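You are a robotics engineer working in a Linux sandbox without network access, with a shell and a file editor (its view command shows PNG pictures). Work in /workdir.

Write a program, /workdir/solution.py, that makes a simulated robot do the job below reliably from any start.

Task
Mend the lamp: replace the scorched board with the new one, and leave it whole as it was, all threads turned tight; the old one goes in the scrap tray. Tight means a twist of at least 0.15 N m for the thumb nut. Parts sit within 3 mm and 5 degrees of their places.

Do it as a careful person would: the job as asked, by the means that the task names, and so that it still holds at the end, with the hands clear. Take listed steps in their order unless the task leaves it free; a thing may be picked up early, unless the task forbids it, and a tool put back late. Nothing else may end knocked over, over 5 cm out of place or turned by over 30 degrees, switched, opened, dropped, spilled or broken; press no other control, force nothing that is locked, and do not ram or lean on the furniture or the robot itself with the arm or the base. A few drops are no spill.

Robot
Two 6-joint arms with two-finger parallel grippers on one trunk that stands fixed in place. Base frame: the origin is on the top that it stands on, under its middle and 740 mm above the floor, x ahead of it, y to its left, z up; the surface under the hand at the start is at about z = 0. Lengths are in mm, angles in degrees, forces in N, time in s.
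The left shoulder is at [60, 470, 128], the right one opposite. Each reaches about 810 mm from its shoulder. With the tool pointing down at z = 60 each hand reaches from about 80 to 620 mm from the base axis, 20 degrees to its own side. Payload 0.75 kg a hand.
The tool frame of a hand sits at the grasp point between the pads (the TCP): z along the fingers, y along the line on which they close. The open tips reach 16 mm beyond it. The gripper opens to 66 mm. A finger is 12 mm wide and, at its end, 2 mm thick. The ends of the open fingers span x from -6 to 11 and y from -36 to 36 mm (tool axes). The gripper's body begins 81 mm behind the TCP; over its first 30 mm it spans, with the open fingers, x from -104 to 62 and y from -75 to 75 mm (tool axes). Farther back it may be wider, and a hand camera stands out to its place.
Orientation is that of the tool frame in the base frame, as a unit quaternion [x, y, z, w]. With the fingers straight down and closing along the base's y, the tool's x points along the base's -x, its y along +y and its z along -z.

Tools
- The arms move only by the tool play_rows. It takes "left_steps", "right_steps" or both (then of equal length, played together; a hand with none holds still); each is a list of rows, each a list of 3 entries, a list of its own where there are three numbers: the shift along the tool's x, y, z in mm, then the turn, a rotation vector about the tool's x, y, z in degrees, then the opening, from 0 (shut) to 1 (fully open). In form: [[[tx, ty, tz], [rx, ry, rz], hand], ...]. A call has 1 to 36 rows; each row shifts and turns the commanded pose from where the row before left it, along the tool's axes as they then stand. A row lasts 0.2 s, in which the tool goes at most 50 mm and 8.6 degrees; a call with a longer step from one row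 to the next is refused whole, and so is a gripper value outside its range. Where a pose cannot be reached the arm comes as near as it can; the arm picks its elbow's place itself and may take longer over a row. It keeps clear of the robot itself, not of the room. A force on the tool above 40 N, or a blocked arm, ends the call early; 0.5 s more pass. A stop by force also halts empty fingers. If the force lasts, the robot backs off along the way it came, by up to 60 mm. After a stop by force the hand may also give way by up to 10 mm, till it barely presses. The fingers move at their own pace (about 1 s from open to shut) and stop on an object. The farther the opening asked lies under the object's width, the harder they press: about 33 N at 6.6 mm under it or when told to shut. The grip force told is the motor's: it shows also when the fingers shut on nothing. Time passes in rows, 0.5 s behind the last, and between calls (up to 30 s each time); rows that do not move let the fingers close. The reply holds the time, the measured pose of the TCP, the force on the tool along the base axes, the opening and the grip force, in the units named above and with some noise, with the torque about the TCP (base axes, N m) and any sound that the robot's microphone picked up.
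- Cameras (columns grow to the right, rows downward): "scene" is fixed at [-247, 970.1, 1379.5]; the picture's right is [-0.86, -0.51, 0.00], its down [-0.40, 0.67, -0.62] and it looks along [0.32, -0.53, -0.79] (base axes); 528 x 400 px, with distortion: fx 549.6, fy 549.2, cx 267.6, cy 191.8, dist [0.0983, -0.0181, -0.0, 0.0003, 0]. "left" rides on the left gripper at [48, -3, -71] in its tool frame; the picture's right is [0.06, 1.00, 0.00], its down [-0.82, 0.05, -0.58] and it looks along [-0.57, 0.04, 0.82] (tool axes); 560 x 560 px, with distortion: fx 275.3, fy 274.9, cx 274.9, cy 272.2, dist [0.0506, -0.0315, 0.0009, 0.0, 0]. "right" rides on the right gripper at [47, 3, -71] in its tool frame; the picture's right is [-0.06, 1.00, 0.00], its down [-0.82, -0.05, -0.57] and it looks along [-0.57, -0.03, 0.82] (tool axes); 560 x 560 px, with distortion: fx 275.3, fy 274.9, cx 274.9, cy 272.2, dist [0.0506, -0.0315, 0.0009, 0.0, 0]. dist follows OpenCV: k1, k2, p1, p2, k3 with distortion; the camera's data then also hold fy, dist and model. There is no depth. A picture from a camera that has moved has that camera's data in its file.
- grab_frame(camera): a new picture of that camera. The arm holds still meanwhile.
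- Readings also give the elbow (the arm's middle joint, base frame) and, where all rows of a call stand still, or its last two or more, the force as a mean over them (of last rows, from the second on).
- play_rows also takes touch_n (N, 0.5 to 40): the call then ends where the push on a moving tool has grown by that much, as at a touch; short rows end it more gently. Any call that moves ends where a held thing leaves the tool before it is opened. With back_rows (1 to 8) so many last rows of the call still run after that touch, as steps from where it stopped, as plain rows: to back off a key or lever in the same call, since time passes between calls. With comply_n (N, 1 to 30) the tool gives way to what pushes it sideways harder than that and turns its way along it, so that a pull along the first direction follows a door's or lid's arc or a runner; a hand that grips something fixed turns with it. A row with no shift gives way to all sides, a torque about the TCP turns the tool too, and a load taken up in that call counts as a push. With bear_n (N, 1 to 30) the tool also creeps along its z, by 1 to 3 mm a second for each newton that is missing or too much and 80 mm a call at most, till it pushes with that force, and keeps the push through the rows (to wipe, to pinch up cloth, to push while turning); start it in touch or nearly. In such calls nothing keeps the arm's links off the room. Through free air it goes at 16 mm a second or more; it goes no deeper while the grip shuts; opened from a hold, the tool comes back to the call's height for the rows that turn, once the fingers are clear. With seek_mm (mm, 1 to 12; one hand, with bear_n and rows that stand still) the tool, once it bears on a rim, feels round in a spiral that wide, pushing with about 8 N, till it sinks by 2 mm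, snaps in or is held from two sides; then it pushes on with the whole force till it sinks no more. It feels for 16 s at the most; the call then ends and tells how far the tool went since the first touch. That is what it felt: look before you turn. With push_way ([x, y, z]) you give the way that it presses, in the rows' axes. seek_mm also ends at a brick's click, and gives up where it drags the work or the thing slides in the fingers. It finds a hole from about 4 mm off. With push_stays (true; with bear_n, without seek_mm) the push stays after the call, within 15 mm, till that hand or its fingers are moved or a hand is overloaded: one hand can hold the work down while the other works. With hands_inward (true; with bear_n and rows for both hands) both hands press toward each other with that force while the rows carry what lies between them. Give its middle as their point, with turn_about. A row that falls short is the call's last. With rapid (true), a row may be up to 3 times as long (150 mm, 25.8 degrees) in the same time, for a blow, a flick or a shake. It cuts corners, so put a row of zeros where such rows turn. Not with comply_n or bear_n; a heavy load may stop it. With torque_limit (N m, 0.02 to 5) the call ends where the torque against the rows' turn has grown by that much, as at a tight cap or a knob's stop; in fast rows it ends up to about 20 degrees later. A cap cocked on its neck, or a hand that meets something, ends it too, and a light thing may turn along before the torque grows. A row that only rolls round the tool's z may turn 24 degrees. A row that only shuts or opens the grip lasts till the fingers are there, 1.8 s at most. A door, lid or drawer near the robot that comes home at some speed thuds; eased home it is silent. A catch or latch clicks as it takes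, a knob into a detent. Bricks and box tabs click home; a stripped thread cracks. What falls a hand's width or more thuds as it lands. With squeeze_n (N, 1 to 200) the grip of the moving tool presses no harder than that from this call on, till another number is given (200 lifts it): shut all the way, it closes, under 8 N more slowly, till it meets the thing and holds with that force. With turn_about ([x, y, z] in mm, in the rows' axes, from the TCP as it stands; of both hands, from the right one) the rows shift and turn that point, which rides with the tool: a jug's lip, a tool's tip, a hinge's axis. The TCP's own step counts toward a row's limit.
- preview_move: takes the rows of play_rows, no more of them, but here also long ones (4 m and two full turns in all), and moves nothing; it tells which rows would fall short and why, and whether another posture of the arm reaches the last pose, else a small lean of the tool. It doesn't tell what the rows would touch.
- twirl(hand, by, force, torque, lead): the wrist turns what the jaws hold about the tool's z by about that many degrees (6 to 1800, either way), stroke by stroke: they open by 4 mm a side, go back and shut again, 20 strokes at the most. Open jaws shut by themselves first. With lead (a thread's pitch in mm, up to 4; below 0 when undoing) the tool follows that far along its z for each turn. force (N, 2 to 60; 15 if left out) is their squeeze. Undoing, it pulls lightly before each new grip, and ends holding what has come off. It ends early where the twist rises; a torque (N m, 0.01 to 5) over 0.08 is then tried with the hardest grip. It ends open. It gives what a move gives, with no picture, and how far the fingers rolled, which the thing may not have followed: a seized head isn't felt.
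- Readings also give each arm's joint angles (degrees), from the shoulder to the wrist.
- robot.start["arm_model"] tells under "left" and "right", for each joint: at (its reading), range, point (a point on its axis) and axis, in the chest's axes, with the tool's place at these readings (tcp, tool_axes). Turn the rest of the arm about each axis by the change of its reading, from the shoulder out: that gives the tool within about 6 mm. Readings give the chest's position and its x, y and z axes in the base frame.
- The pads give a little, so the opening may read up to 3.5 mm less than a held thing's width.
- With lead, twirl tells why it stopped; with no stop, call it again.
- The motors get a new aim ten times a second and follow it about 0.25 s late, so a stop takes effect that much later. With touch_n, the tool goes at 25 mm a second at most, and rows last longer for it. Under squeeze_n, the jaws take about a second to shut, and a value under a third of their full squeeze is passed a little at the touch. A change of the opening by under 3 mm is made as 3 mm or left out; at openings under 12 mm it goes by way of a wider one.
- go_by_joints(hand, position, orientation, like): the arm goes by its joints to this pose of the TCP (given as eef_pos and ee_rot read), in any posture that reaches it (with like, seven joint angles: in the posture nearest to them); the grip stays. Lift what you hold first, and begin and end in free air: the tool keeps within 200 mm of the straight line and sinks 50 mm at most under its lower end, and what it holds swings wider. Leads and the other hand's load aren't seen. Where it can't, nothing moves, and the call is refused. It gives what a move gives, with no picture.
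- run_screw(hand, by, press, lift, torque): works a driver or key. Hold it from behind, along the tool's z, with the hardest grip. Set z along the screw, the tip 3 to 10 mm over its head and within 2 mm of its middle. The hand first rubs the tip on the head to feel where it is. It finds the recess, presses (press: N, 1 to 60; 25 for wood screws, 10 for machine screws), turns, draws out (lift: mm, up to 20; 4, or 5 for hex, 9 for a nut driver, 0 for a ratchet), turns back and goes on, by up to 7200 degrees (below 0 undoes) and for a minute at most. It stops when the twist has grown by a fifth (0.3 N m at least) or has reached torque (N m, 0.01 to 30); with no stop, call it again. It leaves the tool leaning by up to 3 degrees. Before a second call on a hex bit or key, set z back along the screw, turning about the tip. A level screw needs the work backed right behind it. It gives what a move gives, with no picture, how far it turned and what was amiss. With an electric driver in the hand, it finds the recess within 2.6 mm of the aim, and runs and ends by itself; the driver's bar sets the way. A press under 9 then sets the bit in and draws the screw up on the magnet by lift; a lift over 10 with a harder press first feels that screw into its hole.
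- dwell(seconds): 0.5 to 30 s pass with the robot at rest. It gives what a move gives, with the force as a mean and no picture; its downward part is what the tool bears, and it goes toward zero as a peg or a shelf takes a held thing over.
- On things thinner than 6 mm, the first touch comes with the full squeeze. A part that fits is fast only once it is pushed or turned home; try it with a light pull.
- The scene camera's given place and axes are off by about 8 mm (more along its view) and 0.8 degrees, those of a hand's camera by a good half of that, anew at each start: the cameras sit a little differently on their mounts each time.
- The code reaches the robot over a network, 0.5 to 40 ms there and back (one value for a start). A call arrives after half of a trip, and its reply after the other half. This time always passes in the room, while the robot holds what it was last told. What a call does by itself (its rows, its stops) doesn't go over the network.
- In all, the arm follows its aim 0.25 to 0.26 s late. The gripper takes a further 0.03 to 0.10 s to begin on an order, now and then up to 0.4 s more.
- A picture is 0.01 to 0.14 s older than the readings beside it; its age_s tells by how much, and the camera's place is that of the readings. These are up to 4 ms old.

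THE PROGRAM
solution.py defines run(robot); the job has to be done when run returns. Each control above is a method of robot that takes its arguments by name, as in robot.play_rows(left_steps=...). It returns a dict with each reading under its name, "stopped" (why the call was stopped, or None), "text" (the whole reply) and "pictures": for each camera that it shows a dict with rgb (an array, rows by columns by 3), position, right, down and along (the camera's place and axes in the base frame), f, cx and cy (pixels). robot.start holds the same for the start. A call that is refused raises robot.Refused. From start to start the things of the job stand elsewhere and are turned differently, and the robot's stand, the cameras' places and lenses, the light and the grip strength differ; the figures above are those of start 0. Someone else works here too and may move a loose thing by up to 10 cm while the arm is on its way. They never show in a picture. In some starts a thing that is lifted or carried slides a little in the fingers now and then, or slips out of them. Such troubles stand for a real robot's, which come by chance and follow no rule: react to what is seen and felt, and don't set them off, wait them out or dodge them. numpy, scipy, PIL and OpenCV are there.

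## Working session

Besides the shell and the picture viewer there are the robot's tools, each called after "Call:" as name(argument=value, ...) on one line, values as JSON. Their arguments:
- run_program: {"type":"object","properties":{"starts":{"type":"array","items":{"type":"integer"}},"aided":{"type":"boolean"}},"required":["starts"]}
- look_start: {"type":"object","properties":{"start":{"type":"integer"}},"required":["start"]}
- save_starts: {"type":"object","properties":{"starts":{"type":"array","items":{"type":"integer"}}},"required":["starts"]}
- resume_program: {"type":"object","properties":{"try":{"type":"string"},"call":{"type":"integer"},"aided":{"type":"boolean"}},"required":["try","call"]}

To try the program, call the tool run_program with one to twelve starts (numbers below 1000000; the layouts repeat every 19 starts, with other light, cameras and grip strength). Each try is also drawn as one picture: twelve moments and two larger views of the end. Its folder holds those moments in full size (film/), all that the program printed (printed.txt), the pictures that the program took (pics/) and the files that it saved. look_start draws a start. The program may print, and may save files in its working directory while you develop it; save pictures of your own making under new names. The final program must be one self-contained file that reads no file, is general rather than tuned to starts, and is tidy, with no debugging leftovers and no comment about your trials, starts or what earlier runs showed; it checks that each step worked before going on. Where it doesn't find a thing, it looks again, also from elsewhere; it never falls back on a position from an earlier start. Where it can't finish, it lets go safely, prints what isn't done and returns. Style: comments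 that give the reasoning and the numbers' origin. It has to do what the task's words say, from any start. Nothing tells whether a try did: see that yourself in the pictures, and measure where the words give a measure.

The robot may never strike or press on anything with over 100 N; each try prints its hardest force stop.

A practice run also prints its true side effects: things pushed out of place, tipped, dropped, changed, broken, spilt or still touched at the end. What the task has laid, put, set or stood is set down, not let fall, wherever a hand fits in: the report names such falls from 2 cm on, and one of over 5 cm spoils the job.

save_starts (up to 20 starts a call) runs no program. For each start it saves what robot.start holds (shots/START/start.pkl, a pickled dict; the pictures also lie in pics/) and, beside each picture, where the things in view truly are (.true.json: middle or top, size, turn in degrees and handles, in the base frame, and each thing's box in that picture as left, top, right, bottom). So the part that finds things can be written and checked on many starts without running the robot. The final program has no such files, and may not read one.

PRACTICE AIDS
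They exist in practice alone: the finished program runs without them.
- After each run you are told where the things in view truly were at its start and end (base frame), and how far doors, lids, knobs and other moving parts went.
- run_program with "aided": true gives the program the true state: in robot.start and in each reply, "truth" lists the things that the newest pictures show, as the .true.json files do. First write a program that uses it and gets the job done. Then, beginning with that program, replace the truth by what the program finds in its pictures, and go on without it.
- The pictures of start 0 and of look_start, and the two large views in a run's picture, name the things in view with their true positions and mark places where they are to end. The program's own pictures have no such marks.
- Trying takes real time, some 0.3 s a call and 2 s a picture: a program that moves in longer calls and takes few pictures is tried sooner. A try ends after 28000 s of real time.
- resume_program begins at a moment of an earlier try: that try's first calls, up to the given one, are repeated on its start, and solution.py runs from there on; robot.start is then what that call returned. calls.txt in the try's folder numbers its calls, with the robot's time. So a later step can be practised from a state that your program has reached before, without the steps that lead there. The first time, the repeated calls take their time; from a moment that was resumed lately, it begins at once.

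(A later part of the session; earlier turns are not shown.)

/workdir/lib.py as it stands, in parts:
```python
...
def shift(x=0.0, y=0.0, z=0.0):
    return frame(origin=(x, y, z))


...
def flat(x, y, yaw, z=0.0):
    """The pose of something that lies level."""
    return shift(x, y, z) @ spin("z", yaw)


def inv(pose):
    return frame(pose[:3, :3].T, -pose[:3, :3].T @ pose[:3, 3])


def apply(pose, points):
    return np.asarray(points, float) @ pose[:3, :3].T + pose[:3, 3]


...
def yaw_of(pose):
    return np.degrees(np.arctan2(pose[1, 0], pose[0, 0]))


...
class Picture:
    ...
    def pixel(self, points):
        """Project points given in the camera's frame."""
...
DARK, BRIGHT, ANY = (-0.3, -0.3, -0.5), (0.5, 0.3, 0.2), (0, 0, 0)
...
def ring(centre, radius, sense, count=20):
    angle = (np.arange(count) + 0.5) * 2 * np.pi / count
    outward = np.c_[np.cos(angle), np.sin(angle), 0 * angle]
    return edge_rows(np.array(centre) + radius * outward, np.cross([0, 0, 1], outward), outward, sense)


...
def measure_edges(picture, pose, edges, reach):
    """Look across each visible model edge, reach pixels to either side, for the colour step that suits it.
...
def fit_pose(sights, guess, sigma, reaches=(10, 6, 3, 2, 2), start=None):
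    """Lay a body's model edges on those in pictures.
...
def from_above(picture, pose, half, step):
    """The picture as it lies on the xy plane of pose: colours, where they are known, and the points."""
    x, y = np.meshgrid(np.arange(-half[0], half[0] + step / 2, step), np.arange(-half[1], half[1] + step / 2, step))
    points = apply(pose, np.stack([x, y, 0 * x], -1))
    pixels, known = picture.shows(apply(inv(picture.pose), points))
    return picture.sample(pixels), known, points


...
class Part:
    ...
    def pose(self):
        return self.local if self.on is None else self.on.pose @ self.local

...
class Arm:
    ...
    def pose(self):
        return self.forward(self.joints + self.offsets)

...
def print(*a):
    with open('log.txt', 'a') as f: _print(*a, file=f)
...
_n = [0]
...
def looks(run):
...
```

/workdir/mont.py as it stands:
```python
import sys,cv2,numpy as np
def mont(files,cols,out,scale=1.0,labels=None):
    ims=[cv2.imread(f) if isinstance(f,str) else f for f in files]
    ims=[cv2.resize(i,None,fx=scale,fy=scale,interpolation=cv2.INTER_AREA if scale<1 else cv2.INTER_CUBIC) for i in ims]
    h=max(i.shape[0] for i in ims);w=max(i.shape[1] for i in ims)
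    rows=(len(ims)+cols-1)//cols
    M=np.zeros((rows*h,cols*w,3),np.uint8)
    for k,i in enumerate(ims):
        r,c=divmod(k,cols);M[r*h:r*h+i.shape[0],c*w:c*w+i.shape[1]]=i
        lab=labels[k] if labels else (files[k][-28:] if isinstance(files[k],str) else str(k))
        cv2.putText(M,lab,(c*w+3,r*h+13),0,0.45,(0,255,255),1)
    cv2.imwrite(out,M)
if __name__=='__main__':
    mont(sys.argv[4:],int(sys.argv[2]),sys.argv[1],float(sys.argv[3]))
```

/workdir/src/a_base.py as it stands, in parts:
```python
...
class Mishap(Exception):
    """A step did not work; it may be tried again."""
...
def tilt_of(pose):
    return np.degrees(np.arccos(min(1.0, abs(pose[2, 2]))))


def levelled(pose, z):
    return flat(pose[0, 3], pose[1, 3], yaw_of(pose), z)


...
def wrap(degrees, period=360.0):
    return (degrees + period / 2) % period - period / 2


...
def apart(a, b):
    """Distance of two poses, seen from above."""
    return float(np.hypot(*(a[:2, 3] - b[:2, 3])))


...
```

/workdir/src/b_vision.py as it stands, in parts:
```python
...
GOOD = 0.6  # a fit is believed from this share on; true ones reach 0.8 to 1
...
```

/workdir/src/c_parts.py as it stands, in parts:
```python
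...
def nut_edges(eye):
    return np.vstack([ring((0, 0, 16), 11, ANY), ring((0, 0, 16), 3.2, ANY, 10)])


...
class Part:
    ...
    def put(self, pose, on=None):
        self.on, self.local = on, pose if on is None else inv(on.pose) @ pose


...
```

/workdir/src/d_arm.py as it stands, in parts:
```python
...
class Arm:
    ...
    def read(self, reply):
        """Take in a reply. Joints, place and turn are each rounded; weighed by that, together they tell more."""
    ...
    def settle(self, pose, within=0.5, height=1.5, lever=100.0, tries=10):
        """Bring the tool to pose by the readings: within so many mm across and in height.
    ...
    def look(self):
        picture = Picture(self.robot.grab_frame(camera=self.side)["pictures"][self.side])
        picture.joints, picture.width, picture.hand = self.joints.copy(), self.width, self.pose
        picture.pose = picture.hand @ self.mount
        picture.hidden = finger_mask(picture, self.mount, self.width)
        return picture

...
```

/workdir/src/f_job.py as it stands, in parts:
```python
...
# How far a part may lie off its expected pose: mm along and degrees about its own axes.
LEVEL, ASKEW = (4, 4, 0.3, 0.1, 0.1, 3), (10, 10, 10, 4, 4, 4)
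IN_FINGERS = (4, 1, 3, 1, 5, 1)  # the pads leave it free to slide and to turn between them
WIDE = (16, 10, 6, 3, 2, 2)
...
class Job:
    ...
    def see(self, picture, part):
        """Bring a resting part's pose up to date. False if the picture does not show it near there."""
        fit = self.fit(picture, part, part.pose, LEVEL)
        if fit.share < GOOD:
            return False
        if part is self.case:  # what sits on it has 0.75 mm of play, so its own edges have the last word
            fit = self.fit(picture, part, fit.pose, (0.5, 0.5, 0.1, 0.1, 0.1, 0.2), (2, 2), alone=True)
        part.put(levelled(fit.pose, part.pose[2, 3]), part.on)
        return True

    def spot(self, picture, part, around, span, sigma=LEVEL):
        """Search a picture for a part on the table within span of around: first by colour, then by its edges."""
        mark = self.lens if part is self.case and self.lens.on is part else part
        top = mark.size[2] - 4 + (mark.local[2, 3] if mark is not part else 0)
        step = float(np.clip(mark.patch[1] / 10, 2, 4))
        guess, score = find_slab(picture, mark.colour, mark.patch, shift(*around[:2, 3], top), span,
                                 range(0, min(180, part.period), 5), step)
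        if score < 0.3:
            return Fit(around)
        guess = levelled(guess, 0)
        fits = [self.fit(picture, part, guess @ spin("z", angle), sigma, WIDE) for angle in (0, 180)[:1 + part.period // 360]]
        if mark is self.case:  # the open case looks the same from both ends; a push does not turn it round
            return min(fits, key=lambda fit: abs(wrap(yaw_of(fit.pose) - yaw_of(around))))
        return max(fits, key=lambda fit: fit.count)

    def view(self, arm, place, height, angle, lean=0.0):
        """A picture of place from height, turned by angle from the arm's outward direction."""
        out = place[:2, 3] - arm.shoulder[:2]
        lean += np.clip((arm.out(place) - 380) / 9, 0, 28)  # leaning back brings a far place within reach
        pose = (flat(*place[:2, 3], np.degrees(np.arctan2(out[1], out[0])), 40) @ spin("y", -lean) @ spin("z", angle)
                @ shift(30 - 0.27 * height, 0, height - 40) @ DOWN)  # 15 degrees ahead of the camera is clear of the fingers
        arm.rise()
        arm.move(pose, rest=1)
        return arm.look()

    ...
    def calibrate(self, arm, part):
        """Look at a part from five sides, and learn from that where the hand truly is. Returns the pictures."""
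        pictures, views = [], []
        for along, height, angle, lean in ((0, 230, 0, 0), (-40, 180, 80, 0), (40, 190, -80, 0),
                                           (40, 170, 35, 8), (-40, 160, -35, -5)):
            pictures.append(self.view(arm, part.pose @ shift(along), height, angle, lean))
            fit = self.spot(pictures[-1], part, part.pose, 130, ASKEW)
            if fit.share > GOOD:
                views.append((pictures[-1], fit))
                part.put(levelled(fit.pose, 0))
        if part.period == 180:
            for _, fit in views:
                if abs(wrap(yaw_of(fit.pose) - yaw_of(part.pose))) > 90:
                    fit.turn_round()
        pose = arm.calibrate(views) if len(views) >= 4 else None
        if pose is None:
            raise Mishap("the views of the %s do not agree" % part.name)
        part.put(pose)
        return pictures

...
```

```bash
        """See how the part sits in the fingers now, for it may have slid. Returns the picture."""
        picture = arm.look()
        if arm.width < part.size[1] - 5:
            raise Mishap("the %s has left the fingers" % part.name)
        for reaches in ((6, 3, 2, 2), (24,) + WIDE):
            fit = self.fit(picture, part, part.pose, IN_FINGERS, reaches)
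            if fit.share > GOOD:
                part.put(fit.pose, arm)
                return picture
        raise Mishap("the %s is not to be seen in the fingers" % part.name)

    def approach(self, arm, part, roll=0.0):
        """Bring the open fingers round a part's middle. Returns the hand's pose in the part's frame."""
        grips = [spin("z", angle) @ shift(z=GRIP_Z) @ DOWN for angle in range(0, 360, min(part.period, 180))]
        grip = grips[arm.handiest([part.pose @ grip for grip in grips], roll)]
        arm.rise()
        arm.grip(part.size[1] + 18, 0)
        self.find(arm, part, lambda: shift(z=50) @ part.pose @ grip)
        arm.move(part.pose @ grip, 10, 1)
        if not self.see(arm.look(), part):
            raise Mishap("the %s is not between the fingers" % part.name)
        return grip

    def hold(self, arm, part):
        """Pick the part up, unless it is in the hand already."""
        if part.on is arm:
            return
        grip = self.approach(arm, part)
        arm.settle(part.pose @ grip, 0.7, 1.0, part.size[0] / 2, 4)
        self.shut_on(arm, part.name, part.size[1])
        was_on, start = part.on, arm.pose
        part.put(part.pose, arm)
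        if was_on is self.case:  # slowly, and only if the light case stays behind
            arm.move(shift(z=12) @ start, 3, 1)
            picture = arm.look()
            stayed, came = (self.fit(picture, self.case, shift(z=z) @ self.case.pose, (2, 2, 1, 1, 2, 1), (4, 2, 2), True)
                            for z in (0, arm.pose[2, 3] - start[2, 3]))
            if came.share > GOOD and came.count > 1.5 * stayed.count:
                arm.move(start, 3, 1)
                arm.grip(part.size[1] + 18)
                part.put(part.pose, self.case)
                raise Mishap("the %s does not come off" % part.name)
        arm.move(shift(z=40) @ start, 6, 1)
        self.check_load(arm, part)

    def lower(self, arm, part, place, heights, stride):
        """Lower the held part to these heights over place, and see at each that nothing holds either end up."""
        for height in heights:
            arm.move(shift(z=height) @ place @ inv(part.local), stride, 1)
            self.check_load(arm, part)
            ends = apply(part.pose, np.outer([-0.4, 0.4], [part.size[0], 0, 0]))
            print("lower", part.name, height, ends[:, 2] - place[2, 3], gap(shift(z=max(height, 0)) @ place, part.pose) * D)  #DBG
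            if ends[:, 2].max() - place[2, 3] > max(height, 0) + 2.6:
                return False
        return True

    def let_go(self, arm, part, on=None):
        pose = part.pose
        arm.grip(part.size[1] + 16)
        part.put(pose, on)
        arm.move(shift(z=45) @ arm.aimed, 8, 1)

    def set_down(self, arm, part, place, on=None):
        """Set the held part down on a level place, pressing on by 1.5 mm so that it is sure to rest."""
        places = [place @ spin("z", angle) for angle in range(0, 360, min(part.period, 180))]
        place = places[arm.handiest([place @ inv(part.local) for place in places])]
        arm.travel(shift(z=30) @ place @ inv(part.local))
        self.check_load(arm, part)
        if not self.lower(arm, part, place, (6, -1.5), 4):
            self.table.bare &= ~self.table.under(place, part.size, 20)
            raise Mishap("something lies under the " + part.name)
        self.let_go(arm, part)
        part.put(place, on)
        self.see(arm.look(), part)

    def lay_aside(self, part):
        """Take a part off the lamp and lay it on the left arm's own side, where it is in nobody's way."""
        self.hold(self.left, part)
        self.set_down(self.left, part, self.table.place_for(part, self.lying(), [self.left], self.left.post(340, 20, 0)))

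    def seat(self, part, seat, tips):
        """Put a part over the pins or studs that end at the height tips, down to seat in the case's frame."""
        arm, case = self.left, self.case
        self.hold(arm, part)
        seats = [seat @ spin("z", angle) for angle in range(0, 360, part.period)]
        seat = seats[arm.handiest([case.pose @ seat @ inv(part.local) for seat in seats])]
        depth = tips - seat[2, 3]

        def over(height):
            return case.pose @ seat @ shift(z=height) @ inv(part.local)

        # The part hides what is under it, so the case is sighted from beside: past a nut, or along a long part.
        if part in self.nuts:
            asides = [(14, 0, 31)]
        else:
            asides = [(-77, y, TRAVEL_Z - GRIP_Z - seat[2, 3]) for y in (-75, 75)]
        asides = [over(0) @ DOWN @ shift(*aside) @ DOWN for aside in asides]
        aside = inv(case.pose) @ min(asides, key=arm.out)
        self.find(arm, case, lambda: case.pose @ aside)
        self.check_load(arm, part)
        arm.travel(over(depth + 4))
        self.see(self.check_load(arm, part), case)
        arm.settle(over(depth + 3), 0.45, 1.0, 0.45 * part.size[0])
        if not self.lower(arm, part, case.pose @ seat, [depth - 6] * (depth > 8) + [-1.5], 2):
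            raise Mishap("the %s does not go on" % part.name)
        self.let_go(arm, part, case)
        part.local = seat
        picture = arm.look()
        if not (self.see(picture, case) and self.see(picture, part) and apart(part.local, seat) < 2.5):
            raise Mishap("the %s does not sit in its place" % part.name)

    # ------------------------------------------------------------ the nuts

    def regrip(self, nut, roll, ahead=0.0):
        """Open, roll the wrist back, and shut on the nut again where the camera now shows it.

        The pads' middle lies 2 mm off the wrist's axis; gripped there (ahead), the nut bears a harder twist."""
        arm = self.left
        arm.grip(34)
        arm.roll(roll)
        guess = flat(*nut.pose[:2, 3], yaw_of(arm.pose) + 180, nut.pose[2, 3])
        fit = self.fit(arm.look(), nut, guess, (3, 3, 0.7, 0.1, 0.1, 0.01))
        if fit.share < GOOD:
            raise Mishap("the %s is not between the fingers" % nut.name)
        nut.put(levelled(fit.pose, fit.pose[2, 3]), self.case)
        arm.settle(nut.pose @ shift(ahead, 0, GRIP_Z) @ DOWN, 0.9, 1.5, 5, 3)
        self.shut_on(arm, nut.name, 22)
        print("regrip", round(nut.pose[2, 3], 1), arm.width, gap(nut.pose @ shift(0, 0, GRIP_Z) @ DOWN, arm.pose)[:3])  #DBG

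    def take_off(self, nut):
        """The thread holds for 6 to 7 turns of 1 mm; eight strokes after the first jerk make 7.2."""
        arm = self.left
        if nut.on is self.case:
            self.bring_within_reach()
            self.approach(arm, nut)
            self.regrip(nut, 0, 2.0)
            arm.roll(40, step=7)
            for stroke in range(14):
                self.regrip(nut, -STROKE)
                if stroke >= 8 and nut.pose[2, 3] > NUT_LOOSE - 2:
                    break
                arm.roll(STROKE)
            else:
                raise Mishap("the %s does not rise" % nut.name)
            arm.grip(34)
        self.lay_aside(nut)

    def is_tight(self, nut):
        """Turn on in small steps and read the twist that the nut bears.

        Once home it stiffens by about 0.017 N m a degree, and the wrist's friction adds up to 0.07 N m to the
        reading. So 0.26 read is well over the 0.15 asked; so is 0.18 three times running, when the pads slip."""
        arm = self.left
        self.regrip(nut, arm.joints[5] if arm.joints[5] > -100 else 0, 2.0)
        twists = []
        for _ in range(12):
            arm.roll(arm.aim[5] - 3, rest=4)
            twists.append(arm.reply["left_wrist_torque"][2])
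            if twists[-1] >= 0.26 or min(twists[-3:] + [0] * (len(twists) < 3)) >= 0.18:
                break
        print("twists", twists, arm.width)  #DBG
        return twists[-1] >= 0.18

    def put_on(self, nut):
        arm, seat = self.left, self.seats[nut]
        if nut.on is not self.case:
            self.seat(nut, raised(seat, NUT_LOOSE), STUD_TOP)
        self.approach(arm, nut)
        for stroke in range(16):
            self.regrip(nut, STROKE)
            height = nut.pose[2, 3] - NUT_HOME
            if height > 4.5:  # a light push lets the thread catch
                arm.move(shift(z=-1.5) @ arm.aimed)
            # A stop comes 0.25 s late, so the last turn, the sixth or seventh, goes slowly.
            if not arm.roll(-STROKE, step=23 if stroke < 6 and height > 1.2 else 7, torque_limit=0.15):
                arm.grip(34)
                arm.anchor()
                if self.is_tight(nut):
                    break
        else:
            raise Mishap("the %s does not get tight" % nut.name)
        arm.grip(34)
        arm.rise()
        if nut.pose[2, 3] > NUT_HOME + 2:
            raise Mishap("the %s binds before it is home" % nut.name)
        nut.local = seat

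    # ------------------------------------------------------------ the lamp as a whole

    def stud_reach(self, pose):
        return [self.left.out(pose @ shift(x)) for x in (-STUD_X, STUD_X)]

    def slide(self, arm, along, motion):
        """Take the closed lamp by lens and reflector, along mm from its middle, and slide it over the table."""
        self.hand_over(arm)
        grips = [shift(along, 0, 55) @ spin("z", angle) @ DOWN for angle in (0, 180)]
        grip = grips[arm.handiest([self.case.pose @ grip for grip in grips])]
        arm.grip(OPEN, 0)
        self.find(arm, self.case, lambda: shift(z=55) @ self.case.pose @ grip)
        arm.move(self.case.pose @ grip, 10, 1)
        self.shut_on(arm, "lamp", 52)
        try:
            arm.move(self.case.pose @ motion @ grip, 8, 2)
        finally:
            self.case.put(levelled(arm.pose @ inv(grip), 0))
            arm.grip(OPEN)
        arm.rise()
        self.hand_over(self.left)

    def bring_within_reach(self):
        """Slide the lamp, by as little as will do, to where the left hand works well at both studs."""
        lamp = self.case.pose
        if NEAR < min(self.stud_reach(lamp)) and max(self.stud_reach(lamp)) < FAR:
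            return
        places = [shift(x, y) @ lamp @ spin("z", angle) for x in range(-200, 201, 10) for y in range(-200, 201, 10)
                  for angle in range(-30, 31, 10)]
        places = [p for p in places if NEAR + 20 < min(self.stud_reach(p)) and max(self.stud_reach(p)) < FAR - 15]
        places.sort(key=lambda p: apart(p, lamp) + 1.5 * abs(wrap(yaw_of(p) - yaw_of(lamp))))
        room = self.table.room(self.lying(self.case))
        for arm, place, along in itertools.product((self.left, self.right), places, (0, -45, 45)):
            if (all(NEAR < arm.out(p @ shift(along)) < FARTHEST for p in (lamp, place))
                    and self.table.lets_slide(room, lamp, place)):
                print("slide", arm.side, along, untwist(lamp) * D, untwist(place) * D)  #DBG
                self.slide(arm, along, inv(lamp) @ place)
                self.slides.append((arm, along, inv(lamp) @ place))
                self.calibrate(self.left, self.case)
                return self.bring_within_reach() if len(self.slides) < 4 else None
        raise Mishap("the lamp cannot be brought within reach")

    def slide_back(self):
        while self.slides:
            arm, along, motion = self.slides[-1]
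            self.slide(arm, along, inv(motion))
            self.slides.pop()

    def scrap(self):
        """Lay the old board in the tray: by the left hand if that reaches it, else by way of the table."""
        arm, old, tray = self.left, self.old, self.tray
        if tray.local is None or self.right.calibrated or arm.out(tray.pose) > FAR - 10:
            if old.on is not self.right and (old.on is not None or self.right.out(old.pose) > FARTHEST):
                self.hand_over(arm)
                self.hold(arm, old)
                self.set_down(arm, old, self.table.place_for(old, self.lying(), [arm, self.right], shift(250)))
            arm = self.right
        if old.on is not arm:
            self.hand_over(arm)
        self.hold(arm, old)
        places = [spin("z", angle) @ shift(z=TRAY_FLOOR) for angle in (0, 180)]
        place = places[arm.handiest([tray.pose @ place @ inv(old.local) for place in places])]
        self.find(arm, tray, lambda: shift(z=130) @ tray.pose @ place @ inv(old.local))
        self.set_down(arm, old, tray.pose @ place, tray)
        self.hand_over(self.left)

    def finish(self):
        self.left.grip(OPEN)
        if not self.see(self.view(self.left, self.case.pose, 200, 0), self.case):
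            self.search(self.left, self.case)
        self.left.withdraw()

    # ------------------------------------------------------------ the order of work

    def steps(self):
        first, second = self.nuts
        return [("find the lamp and the new board", self.survey),
                ("take off the first nut", lambda: self.take_off(first)),
                ("take off the second nut", lambda: self.take_off(second)),
                ("take off the lens", lambda: self.lay_aside(self.lens)),
                ("take off the reflector", lambda: self.lay_aside(self.reflector)),
                ("lay the scorched board in the scrap tray", self.scrap),
                ("fit the new board", lambda: self.seat(self.new, self.seats[self.new], PIN_TOP)),
                ("put back the reflector", lambda: self.seat(self.reflector, self.seats[self.reflector], STUD_TOP)),
                ("put back the lens", lambda: self.seat(self.lens, self.seats[self.lens], STUD_TOP)),
                ("turn the first nut tight", lambda: self.put_on(first)),
                ("turn the second nut tight", lambda: self.put_on(second)),
                ("slide the lamp back to its place", self.slide_back),
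                ("look the lamp over", self.finish)]

    def recover(self):
        """After a mishap: note what has left the fingers, and lift the hands clear."""
        for arm in (self.left, self.right):
            load = [part for part in self.parts if part.on is arm]
            if load and arm.width < load[0].size[1] - 5:
                load.pop().put(levelled(arm.pose, 0))
            try:
                if not load:
                    arm.grip(max(arm.width + 12, 34))
                arm.rise()
            except Mishap:
                pass  # the next try begins by rising too
            arm.anchor()

    def give_up(self):
        for arm in (self.left, self.right):
            for part in [part for part in self.parts if part.on is arm]:
                self.set_down(arm, part, self.table.place_for(part, self.lying(), [arm], arm.pose))
            arm.withdraw()


def run(robot):
    job = Job(robot)
    steps = job.steps()
    mishaps = 0
    while steps and mishaps < 6:
        name, step = steps[0]
        try:
            step()
            steps, mishaps = steps[1:], 0
        except (Mishap, robot.Refused) as mishap:
            print("Could not %s: %s." % (name, mishap))
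            mishaps += 1
            job.recover()
    if steps:
        job.give_up()
        print("Not done: " + "; ".join(name for name, _ in steps) + ".")
    else:
        print("The lamp is mended.")
E
python3 - <<'E'
p='/workdir/src/b_vision.py'; s=open(p).read()
s=s.replace('''        self.pose, self.share, self.count, self.firmness = pose, share, count, firmness
''','''        self.pose, self.share, self.count, self.firmness = pose, share, count, firmness

    def turn_round(self):
        """Swap the ends of a part that is the same from both."""
        signs = np.array([-1, -1, 1, -1, -1, 1])
        self.pose, self.firmness = self.pose @ spin("z", 180), self.firmness * np.outer(signs, signs)
''')
open(p,'w').write(s)
E
cat > build.py <<'E'
import sys,glob
s=''.join(open(f).read() for f in sorted(glob.glob('/workdir/src/*.py')))
open('/workdir/lib.py','w').write(s+open('/workdir/dev.py').read())
if len(sys.argv)>1: s+=open('/workdir/dev.py').read()+'\n'+''.join(open(a).read() for a in sys.argv[1:])
else: s=''.join(l for l in s.splitlines(True) if '#DBG' not in l)
open('/workdir/solution.py','w').write(s)
compile(s,'solution.py','exec')
E
cat > full.py <<'E'

# ---- practice wrapper: logs fits, saves overlays of poor ones, checkpoints before each step
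_fit_pose = fit_pose; _last = [None]
def fit_pose(sights, *a, **k):
    f = _fit_pose(sights, *a, **k); _last[0] = sights[0]; return f
_fit = Job.fit
def fit(self, picture, part, guess, sigma, *a, **k):
    t = time.process_time(); f = _fit(self, picture, part, guess, sigma, *a, **k); _n[0] += 1
    print('    fit', _n[0], 'c%d' % self.left.robot.n, part.name, 'alone' if k.get('alone') or len(a) > 1 else '', round(f.share, 2), f.count, untwist(inv(guess) @ f.pose) * D, '%.2fs' % (time.process_time() - t))
    if f.share < 0.75 and not (k.get('alone') or len(a) > 1) and hasattr(picture, 'rgb'):
        cv2.imwrite('o%03d.jpg' % _n[0], overlay(picture, inv(picture.pose) @ f.pose, _last[0][2]))
    return f
Job.fit = fit
_steps = Job.steps
def steps(self):
    def wrapped(i, name, step):
        def g():
            r = self.left.robot
            print('STEP', i, name, 'call', r.n, 't', round(r.t))
            if not os.path.exists('ck_%d.pkl' % i): checkpoint(r, str(i), self)
            step()
            if i == 0: cv2.imwrite('map.png', np.dstack([self.table.bare * 255, np.clip(self.table.headroom, 0, 255), (self.table.headroom == 0) * 255]).astype(np.uint8)[::-1]); print([(p.name, untwist(p.pose)[[0, 1, 5]] * [1, 1, 57.3]) for p in self.lying()])
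        return name, g
    return [wrapped(i, *s) for i, s in enumerate(_steps(self))][FIRST:LAST]
Job.steps = steps
FIRST, LAST, FROM = 0, 99, None
_run = run
def run(robot):
    global Job
    robot = Spy(robot)
    if FROM:
        job = restore(robot, '/workdir/runs/%s/ck_%d.pkl' % (FROM, FIRST))
        for arm in (job.left, job.right): arm.robot = robot
        Job.__new__ = lambda cls, *a: job; Job.__init__ = lambda s, r: None
    try: _run(robot)
    except Exception:
        import traceback; print(traceback.format_exc()); raise
    print('END call', robot.n, 't', robot.t)
E
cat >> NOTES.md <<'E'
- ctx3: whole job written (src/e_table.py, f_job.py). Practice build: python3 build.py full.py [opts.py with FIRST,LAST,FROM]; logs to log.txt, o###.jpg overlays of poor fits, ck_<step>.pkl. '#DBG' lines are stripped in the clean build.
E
python3 build.py full.py; python3 -c "import lib"
```

```text
(no output)
```

Call:
run_program(starts=[0])

```text
start 0: the program ran to its end; ended at 196 s after 150 calls; force stops 0; side effects: none; picture: runs/017_start0/film.png
truly, at the start (base frame, mm): lamp case middle [359.0, 108.0, 33.0], turned -120.0 degrees; new board middle [205.0, 326.0, 6.0], turned 113.0 degrees; lamp reflector middle [359.0, 108.0, 41.0], turned -120.0 degrees; lamp lens middle [359.0, 108.0, 57.0], turned -120.0 degrees; thumb nut middle [411.0, 197.0, 63.0], turned -120.0 degrees; thumb nut middle [306.0, 19.0, 63.0], turned -120.0 degrees; scrap tray top [315.0, -210.0, 4.0], turned -109.0 degrees; scrap tray middle [315.0, -210.0, 14.0], turned -109.0 degrees; leaflet middle [613.0, 164.0, 133.0], turned -91.0 degrees
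truly, at the end (base frame, mm): lamp case middle [358.0, 108.0, 33.0], turned -120.0 degrees; new board middle [205.0, 326.0, 6.0], turned 113.0 degrees; lamp reflector middle [358.0, 108.0, 41.0], turned -120.0 degrees; lamp lens middle [358.0, 108.0, 58.0], turned -120.0 degrees; thumb nut middle [409.0, 198.0, 65.0], turned -169.0 degrees; thumb nut middle [307.0, 19.0, 63.0], turned -120.0 degrees; scrap tray top [315.0, -210.0, 4.0], turned -109.0 degrees; scrap tray middle [315.0, -210.0, 14.0], turned -109.0 degrees
```

```bash
cd /workdir; cut -c1-220 runs/017_start0/log.txt | head -120
```

```text
STEP 0 find the lamp and the new board call 0 t 0
CHECKPOINT 0 call 0 t 0
    fit 1 c21 lamp case  0.79 271 [-0.7  -2.89 -1.77  0.64 -2.43 -0.85] 0.07s
    fit 2 c21 lamp case  0.93 308 [ 0.78  3.59 -2.23 -0.09  1.71 -1.16] 0.06s
    fit 3 c21 lamp case  0.69 238 [ 1.24 -1.82  1.96  0.68 -1.92 -0.85] 0.06s
    fit 4 c21 lamp case  0.91 270 [-1.61  0.59  3.36 -1.04  1.29 -1.28] 0.06s
    fit 5 c21 lamp case  0.79 234 [-0.18 -4.19 -2.    2.18 -1.79 -1.01] 0.06s
    fit 6 c21 lamp case  0.98 257 [ 0.28  6.38 -3.72 -1.45  1.26 -1.51] 0.06s
    fit 7 c23 lamp case  0.64 210 [-1.21 -2.05 -0.78  1.41 -2.42  3.8 ] 0.06s
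    fit 8 c23 lamp case  0.9 257 [ 1.02  2.87 -1.39 -0.86  1.62  3.38] 0.06s
    fit 9 c25 lamp case  0.63 186 [ 0.41  0.59 -1.01  0.24 -1.99 -1.84] 0.06s
    fit 10 c25 lamp case  0.99 231 [-1.07 -0.01 -1.48  0.23  1.32 -1.99] 0.06s
    fit 11 c27 lamp case  0.2 193 [-1.63 -2.82 -0.45 -0.36 -0.93 -2.03] 0.06s
    fit 12 c27 lamp case  0.32 195 [-0.61  2.89 -0.44  0.32  0.89 -2.03] 0.06s
    fit 13 c29 lamp case  0.29 147 [ 2.21 -6.8  -1.54 -0.99 -0.47 -2.74] 0.06s
    fit 14 c29 lamp case  0.23 136 [-3.4   7.53 -1.93  1.39  0.49 -2.74] 0.06s
    fit 15 c31 lamp case  0.47 210 [ 0.68  0.54 -2.44 -0.31 -1.16 -2.14] 0.06s
    fit 16 c31 lamp case  0.98 258 [-0.71 -0.29 -2.08  0.69  1.39 -2.13] 0.06s
Could not find the lamp and the new board: the views of the lamp case do not agree.
STEP 0 find the lamp and the new board call 35 t 52
    fit 17 c51 lamp case  0.81 278 [-2.28 -1.01 -1.87  0.56 -2.26 -1.  ] 0.07s
    fit 18 c51 lamp case  0.93 306 [ 2.33  1.53 -2.29 -0.19  1.69 -1.23] 0.06s
    fit 19 c51 lamp case  0.67 236 [ 1.63 -3.53  1.23  0.27 -1.19 -1.41] 0.06s
    fit 20 c51 lamp case  0.92 270 [-2.39  1.37  3.6  -0.93  1.13 -1.41] 0.07s
    fit 21 c51 lamp case  0.78 234 [-0.91 -5.01 -2.11  2.04 -1.78 -1.1 ] 0.06s
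    fit 22 c51 lamp case  0.98 259 [ 0.89  6.89 -3.59 -1.41  1.25 -1.56] 0.06s
    fit 23 c53 lamp case  0.65 215 [ 2.31 -0.1  -0.97  1.51 -2.34  3.71] 0.06s
    fit 24 c53 lamp case  0.93 263 [-2.35  1.14 -1.56 -0.72  1.49  3.25] 0.06s
    fit 25 c55 lamp case  0.65 188 [ 0.18  0.67 -0.84  0.2  -1.92 -1.82] 0.05s
    fit 26 c55 lamp case  0.99 231 [-0.84 -0.09 -1.33  0.24  1.32 -1.96] 0.05s
    fit 27 c57 lamp case  0.2 191 [-1.48 -2.66 -0.74 -0.31 -0.94 -2.15] 0.07s
    fit 28 c57 lamp case  0.32 192 [-0.89  2.72 -0.59  0.32  0.98 -2.13] 0.06s
    fit 29 c59 lamp case  0.24 130 [ 0.9  -3.51  0.42  1.11  1.43  1.21] 0.06s
    fit 30 c59 lamp case  0.93 226 [ 3.34  4.53  0.15 -0.5   1.57  2.94] 0.06s
    fit 31 c61 lamp case  0.45 191 [-0.78  0.29 -2.27 -0.48 -1.17 -2.11] 0.06s
    fit 32 c61 lamp case  0.98 269 [ 0.75 -0.62 -2.    0.22  1.4  -2.03] 0.06s
cal left 4 [ 0.   -0.11  0.02  1.28 -0.13  1.43  0.01  0.   -0.01  0.03  0.03  0.01  7.75  0.51  1.66] 5.6
    fit 33 c61 new board  0.99 243 [ 0.2   1.45 -0.13  0.   -0.01 -1.83] 0.02s
    fit 34 c61 new board  0.99 250 [-0.8   0.24 -0.15  0.   -0.01 -1.68] 0.03s
    fit 35 c61 new board  0.99 183 [ 1.6  -0.61 -0.12 -0.   -0.04 -1.64] 0.02s
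    fit 36 c61 scrap tray  0.0 0 [ 0.  0.  0.  0. -0. -0.] 0.02s
    fit 37 c61 scrap tray  0.97 59 [-1.98 -0.53  0.02 -0.    0.    0.81] 0.02s
[('lamp case', array([ 357.2 ,  103.88, -120.38])), ('new board', array([204.83, 323.8 , 113.33])), ('scrap tray', array([ 312.88, -213.84,   70.82]))]
STEP 1 take off the first nut call 61 t 94
CHECKPOINT 1 call 61 t 94.2
    fit 38 c65 first nut  0.87 29 [-0.08  0.23 -0.05 -0.   -0.    0.  ] 0.01s
    fit 39 c67 first nut  0.79 26 [ 0.12  0.01 -0.05 -0.   -0.    0.  ] 0.01s
    fit 40 c70 first nut  0.88 29 [ 0.4  -0.   -0.35  0.    0.    0.  ] 0.01s
regrip 54.7 20.5 [-1.58  1.51 -0.8 ]
    fit 41 c76 first nut  0.87 28 [ 1.43 -0.24 -0.17 -0.    0.    0.  ] 0.01s
regrip 54.5 19.1 [-0.19 -0.01 -0.31]
    fit 42 c82 first nut  0.88 29 [ 0.45  0.14  0.37  0.   -0.   -0.  ] 0.01s
regrip 54.9 19.1 [ 0.83 -0.45  0.71]
    fit 43 c88 first nut  0.56 19 [ 1.97 -0.23  0.22  0.   -0.   -0.  ] 0.01s
Could not take off the first nut: the first nut is not between the fingers.
STEP 1 take off the first nut call 93 t 138
    fit 44 c97 first nut  0.94 30 [-0.3  -0.45  0.04  0.    0.   -0.  ] 0.01s
    fit 45 c99 first nut  0.5 20 [-0.63  0.39  0.04  0.    0.   -0.  ] 0.01s
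Could not take off the first nut: the first nut is not between the fingers.
STEP 1 take off the first nut call 104 t 153
    fit 46 c108 first nut  0.94 30 [-0.04 -0.16  0.04  0.    0.   -0.  ] 0.01s
    fit 47 c110 first nut  0.51 18 [-0.86  0.38  0.02 -0.    0.   -0.  ] 0.01s
Could not take off the first nut: the first nut is not between the fingers.
STEP 1 take off the first nut call 115 t 162
    fit 48 c119 first nut  0.94 30 [-0.05  0.19  0.05  0.    0.   -0.  ] 0.01s
    fit 49 c121 first nut  0.48 18 [-0.69  0.18  0.05  0.    0.   -0.  ] 0.01s
Could not take off the first nut: the first nut is not between the fingers.
STEP 1 take off the first nut call 126 t 172
    fit 50 c130 first nut  0.94 30 [-0.09 -0.14  0.03  0.    0.   -0.  ] 0.01s
    fit 51 c132 first nut  0.48 16 [-0.46  0.57  0.04  0.    0.   -0.  ] 0.01s
Could not take off the first nut: the first nut is not between the fingers.
STEP 1 take off the first nut call 137 t 182
    fit 52 c141 first nut  0.94 30 [ 0.22 -0.13  0.04  0.    0.   -0.  ] 0.01s
    fit 53 c143 first nut  0.53 19 [-0.59  0.51  0.04  0.    0.   -0.  ] 0.01s
Could not take off the first nut: the first nut is not between the fingers.
Not done: take off the first nut; take off the second nut; take off the lens; take off the reflector; lay the scorched board in the scrap tray; fit the new board; put back the reflector; put back the lens; turn the first
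END call 150 t 195.8
```

```bash
cd /workdir; R=runs/017_start0; python3 mont.py v/a.png 3 0.55 $R/o012.jpg $R/o014.jpg $R/o036.jpg $R/o043.jpg $R/o045.jpg $R/map.png
```

```text
(no output)
```

View /workdir/v/a.png

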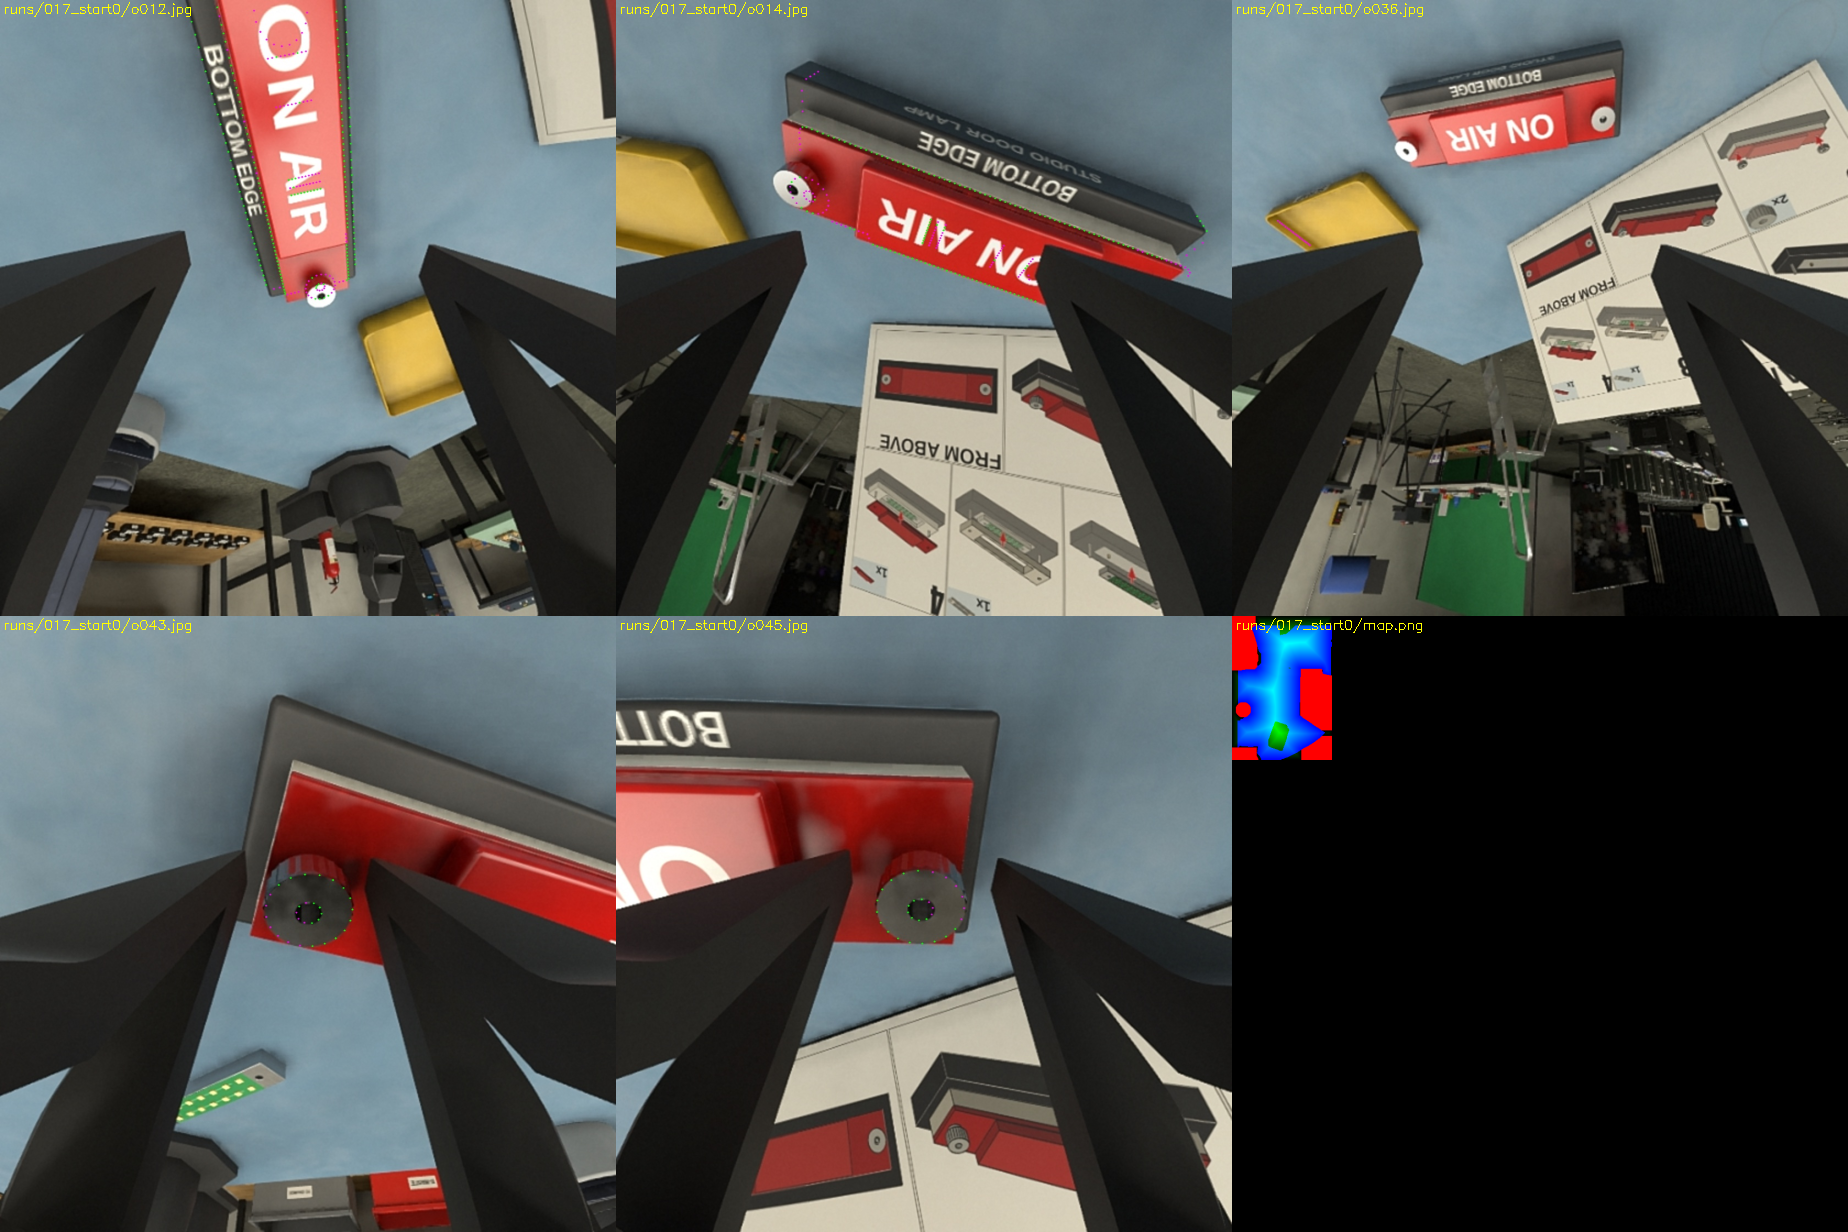

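```bash
cd /workdir; cat > t9.py <<'E'
from lib import *
def resid(p,pose,e):
    seen=inv(p.pose)@pose
    rows,px,n,w=measure_edges(p,seen,e,3)
    u=p.pixel(apply(seen,rows[:,:3]));k=((p.pixel(apply(seen,rows[:,:3]+rows[:,6:9]))-u)*n).sum(1)
    return ((px-u)*n).sum(1)/k,w
ims=[]
def do(p,x,y,z):
    f=fit_pose([(p,p.pose,nut_edges)],flat(x,y,yaw_of(p.hand)+180,z),(4,4,.01,.01,.01,.01))
    g=fit_pose([(p,p.pose,nut_edges)],f.pose,(4,4,4,.01,.01,.01))
    r,w=resid(p,f.pose,ring((0,0,16),11,ANY,12));h,_=resid(p,f.pose,ring((0,0,16),3.2,ANY,12))
    print(p.n,round(f.share,2),round(g.share,2),'dz',round(g.pose[2,3]-z,2),r.round(1),round(np.median(h),2))
    rgb,_,_=from_above(p,f.pose@shift(z=16),(18,18),.12);ims.append(np.clip(rgb*1.3,0,255).astype(np.uint8)[:,:,::-1])
P=looks('runs/017_start0')
for p in P:
    z={65:55,67:55,70:55,76:55.1,82:56,88:56.9,97:56.9,99:56.9}.get(p.n)
    if z:do(p,409,193,z)
P=looks('runs/015_start0')
for i,p in enumerate(P[:6]):do(p,407,194,61-.89*(i+1))
P=looks('runs/014_start0')
for p in P[:2]:do(p,332,236,0)
cv2.imwrite('v/a.png',np.vstack([np.hstack(ims[i:i+4]) for i in range(0,16,4)]))
E
python3 t9.py
```

```text
65 0.88 0.88 dz -1.02 [-0.1 -0.1 -0.1 -0.2 -0.1 -0.1 -0.1 -0.  -0.1 -0.1 -0.1 -0.1] 0.05
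67 0.86 0.85 dz -0.47 [-0.1 -0.1 -0.2 -0.4 -0.2 -0.2 -0.1 -0.  -0.1 -0.1 -0.  -0. ] 0.13
70 0.88 0.88 dz -0.59 [-0.1 -0.1 -0.2  0.2 -0.2 -0.1 -0.1 -0.  -0.1 -0.1 -0.1 -0.1] 0.08
76 0.81 0.82 dz -0.76 [-0.1 -0.  -0.   0.3 -0.2 -0.4 -0.3 -0.1 -0.1 -0.2 -0.  -0.1] 0.09
82 0.75 0.88 dz -0.89 [-0.3 -0.3 -0.2  0.3 -0.  -0.  -0.1 -0.1 -0.1 -0.3 -0.3  0.7] 0.04
88 0.84 0.89 dz -0.53 [-0.4 -0.2 -0.1  0.3  0.  -0.  -0.1 -0.1 -0.1 -0.2 -0.2 -0.2] 0.07
97 0.94 0.94 dz -1.25 [-0.1 -0.1 -0.2 -0.2 -0.1 -0.1 -0.1 -0.1 -0.2 -0.2 -0.1 -0.2] 0.02
99 0.77 0.94 dz -0.72 [-0.  -0.3 -0.3 -0.4 -0.3 -0.1 -0.1  0.  -0.  -0.  -0.1  0.2] 0.03
153 0.89 0.94 dz -0.69 [-0.2 -0.3 -0.3  0.1 -0.1 -0.  -0.   0.  -0.  -0.1 -0.1 -0.2] 0.09
159 0.89 0.87 dz -0.81 [-0.3 -0.3 -0.3 -0.1 -0.1 -0.1  0.   0.  -0.  -0.1 -0.1 -0.3] 0.13
164 0.75 0.82 dz -0.93 [-0.1  0.1 -0.3 -0.3 -0.1 -0.1  0.   0.   0.  -0.1 -0.1 -0.2] 0.12
171 0.94 0.85 dz -0.79 [-0.   0.2 -0.2  0.1 -0.   0.   0.  -0.  -0.1 -0.2 -0.2 -0.4] 0.12
176 0.89 0.88 dz -0.67 [ 0.8 -0.3 -0.2 -0.1 -0.  -0.   0.  -0.  -0.1 -0.2 -0.2 -0.3] 0.06
182 0.88 0.88 dz -0.81 [-0.3 -0.2 -0.3 -0.1 -0.1  0.   0.  -0.  -0.1 -0.1 -0.2 -0.3] 0.07
123 0.94 0.94 dz -1.62 [-0.3 -0.2 -0.2 -0.3 -0.2 -0.2 -0.2 -0.1 -0.1 -0.1 -0.1 -0.1] -0.03
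125 0.94 0.94 dz -0.8 [-0.2 -0.1 -0.3 -0.2 -0.2 -0.1 -0.1 -0.1 -0.  -0.1 -0.1 -0.2] 0.08
```

View /workdir/v/a.png

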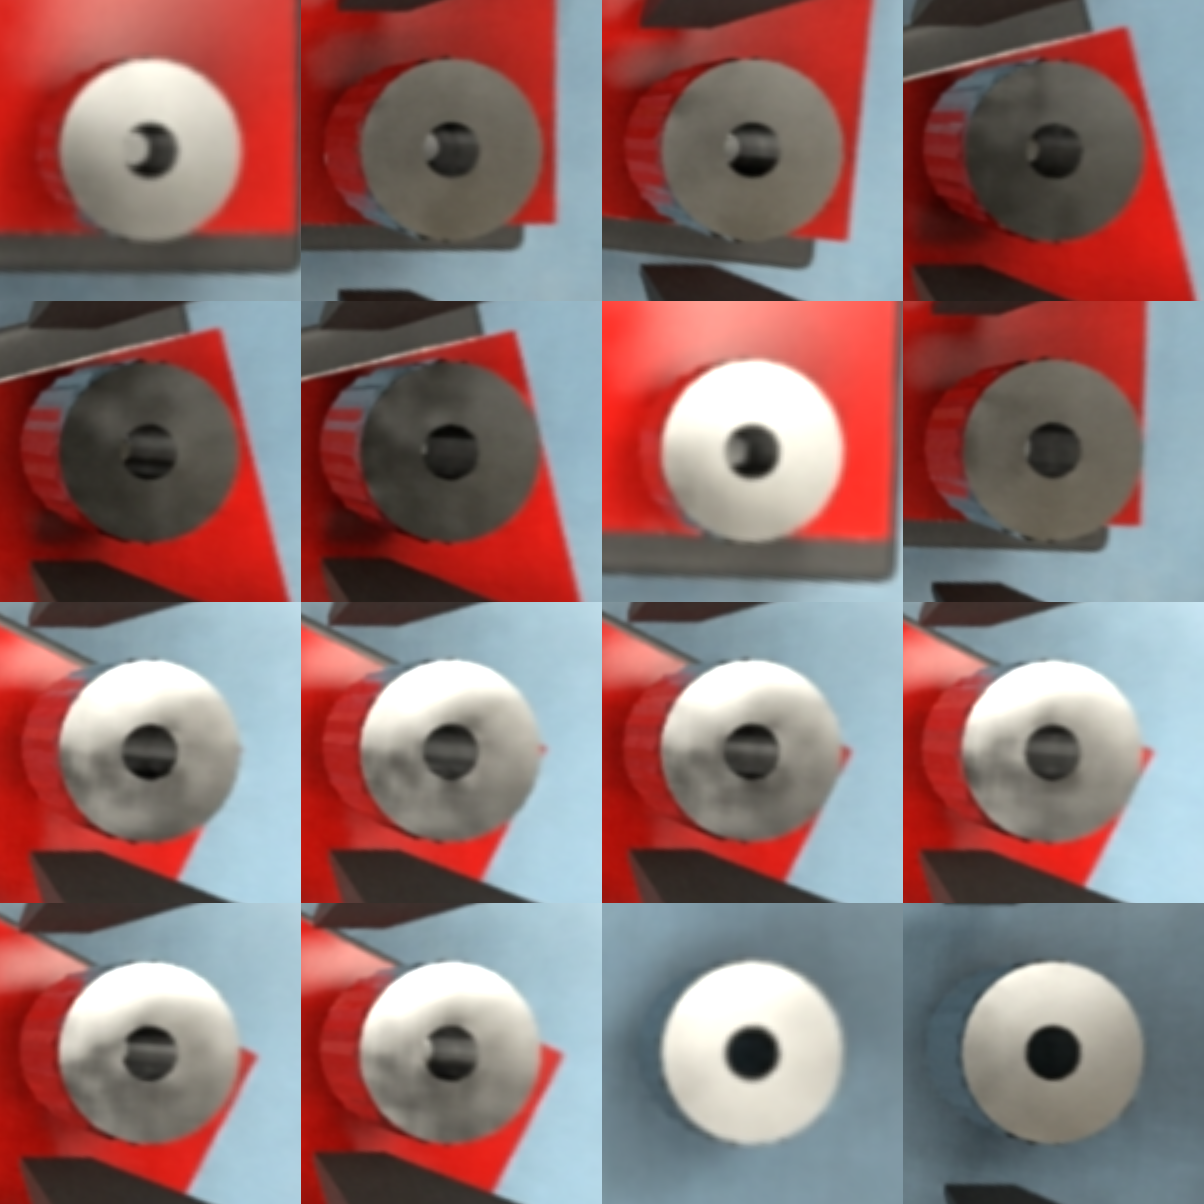

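```bash
cd /workdir; python3 - <<'E'
p='src/c_parts.py'; s=open(p).read()
s=s.replace("ring((0, 0, 16), 11, ANY), ring((0, 0, 16), 3.2, ANY, 10)","ring((0, 0, 16), 10.9, ANY, 32), ring((0, 0, 16), 3.27, ANY, 12)")
open(p,'w').write(s)
p='src/b_vision.py'; s=open(p).read()
a=s.index('\n    def turn_round'); b=s.index('\n\ndef fit_pose')
s=s[:a]+s[b:]
open(p,'w').write(s)
p='src/f_job.py'; s=open(p).read()
s=s.replace('''        fit = self.fit(picture, part, part.pose, LEVEL)
        if fit.share < GOOD:
            return False
''','''        threaded = part in self.nuts and part.on is self.case
        fit = self.fit(picture, part, part.pose, ON_THREAD if threaded else LEVEL)
        if fit.share < GOOD:
            return False
''')
s=s.replace("part.put(levelled(fit.pose, part.pose[2, 3]), part.on)","part.put(levelled(fit.pose, (fit.pose if threaded else part.pose)[2, 3]), part.on)")
s=s.replace("LEVEL, ASKEW = (4, 4, 0.3, 0.1, 0.1, 3), (10, 10, 10, 4, 4, 4)","LEVEL, ON_THREAD, ASKEW = (4, 4, 0.3, 0.1, 0.1, 3), (4, 4, 3, 0.1, 0.1, 0.1), (10, 10, 10, 4, 4, 4)")
a=s.index("        guess = levelled(guess, 0)\n"); b=s.index("    def view(")
s=s[:a]+'''        # Only the lens tells its ends apart. The colour leaves a part's place uncertain lengthwise when an end is hidden.
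        guess = flat(*guess[:2, 3], yaw_of(around) + wrap(yaw_of(guess) - yaw_of(around), 180))
        fits = [self.fit(picture, part, guess @ flat(along * mark.size[0], 0, angle), sigma, WIDE)
                for angle in ((0, 180) if mark is self.lens else (0,)) for along in (0, -0.06, 0.06)]
        return max(fits, key=lambda fit: fit.count * fit.share)

'''+s[b:]
a=s.index("        if part.period == 180:\n"); b=s.index("        pose = arm.calibrate(")
s=s[:a]+s[b:]
a=s.index("        guess = flat(*nut.pose[:2, 3]"); b=s.index("        arm.settle(nut.pose @ shift(ahead")
s=s[:a]+'''        nut.put(flat(*nut.pose[:2, 3], yaw_of(arm.pose) + 180, nut.pose[2, 3]), self.case)
        if not self.see(arm.look(), nut):
            raise Mishap("the %s is not between the fingers" % nut.name)
'''+s[b:]
open(p,'w').write(s)
p='full.py'; s=open(p).read()
s=s.replace('''    print('    fit', _n[0],''','''    if _quiet[0]: return f
    print('    fit', _n[0],''').replace("_fit = Job.fit\n","_fit = Job.fit; _quiet = [False]\n")
s=s.replace("Job.fit = fit\n",'''Job.fit = fit
_spot = Job.spot
def spot(self, picture, part, around, *a):
    _quiet[0] = True; t = time.process_time(); f = _spot(self, picture, part, around, *a); _quiet[0] = False
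    if f.count: print('    spot', _n[0], 'c%d' % self.left.robot.n, part.name, round(f.share, 2), f.count, f.pose[:3, 3], round(yaw_of(f.pose), 1), round(tilt_of(f.pose), 1), '%.2fs' % (time.process_time() - t))
    return f
Job.spot = spot
''')
open(p,'w').write(s)
E
python3 build.py full.py
```

```text
(no output)
```

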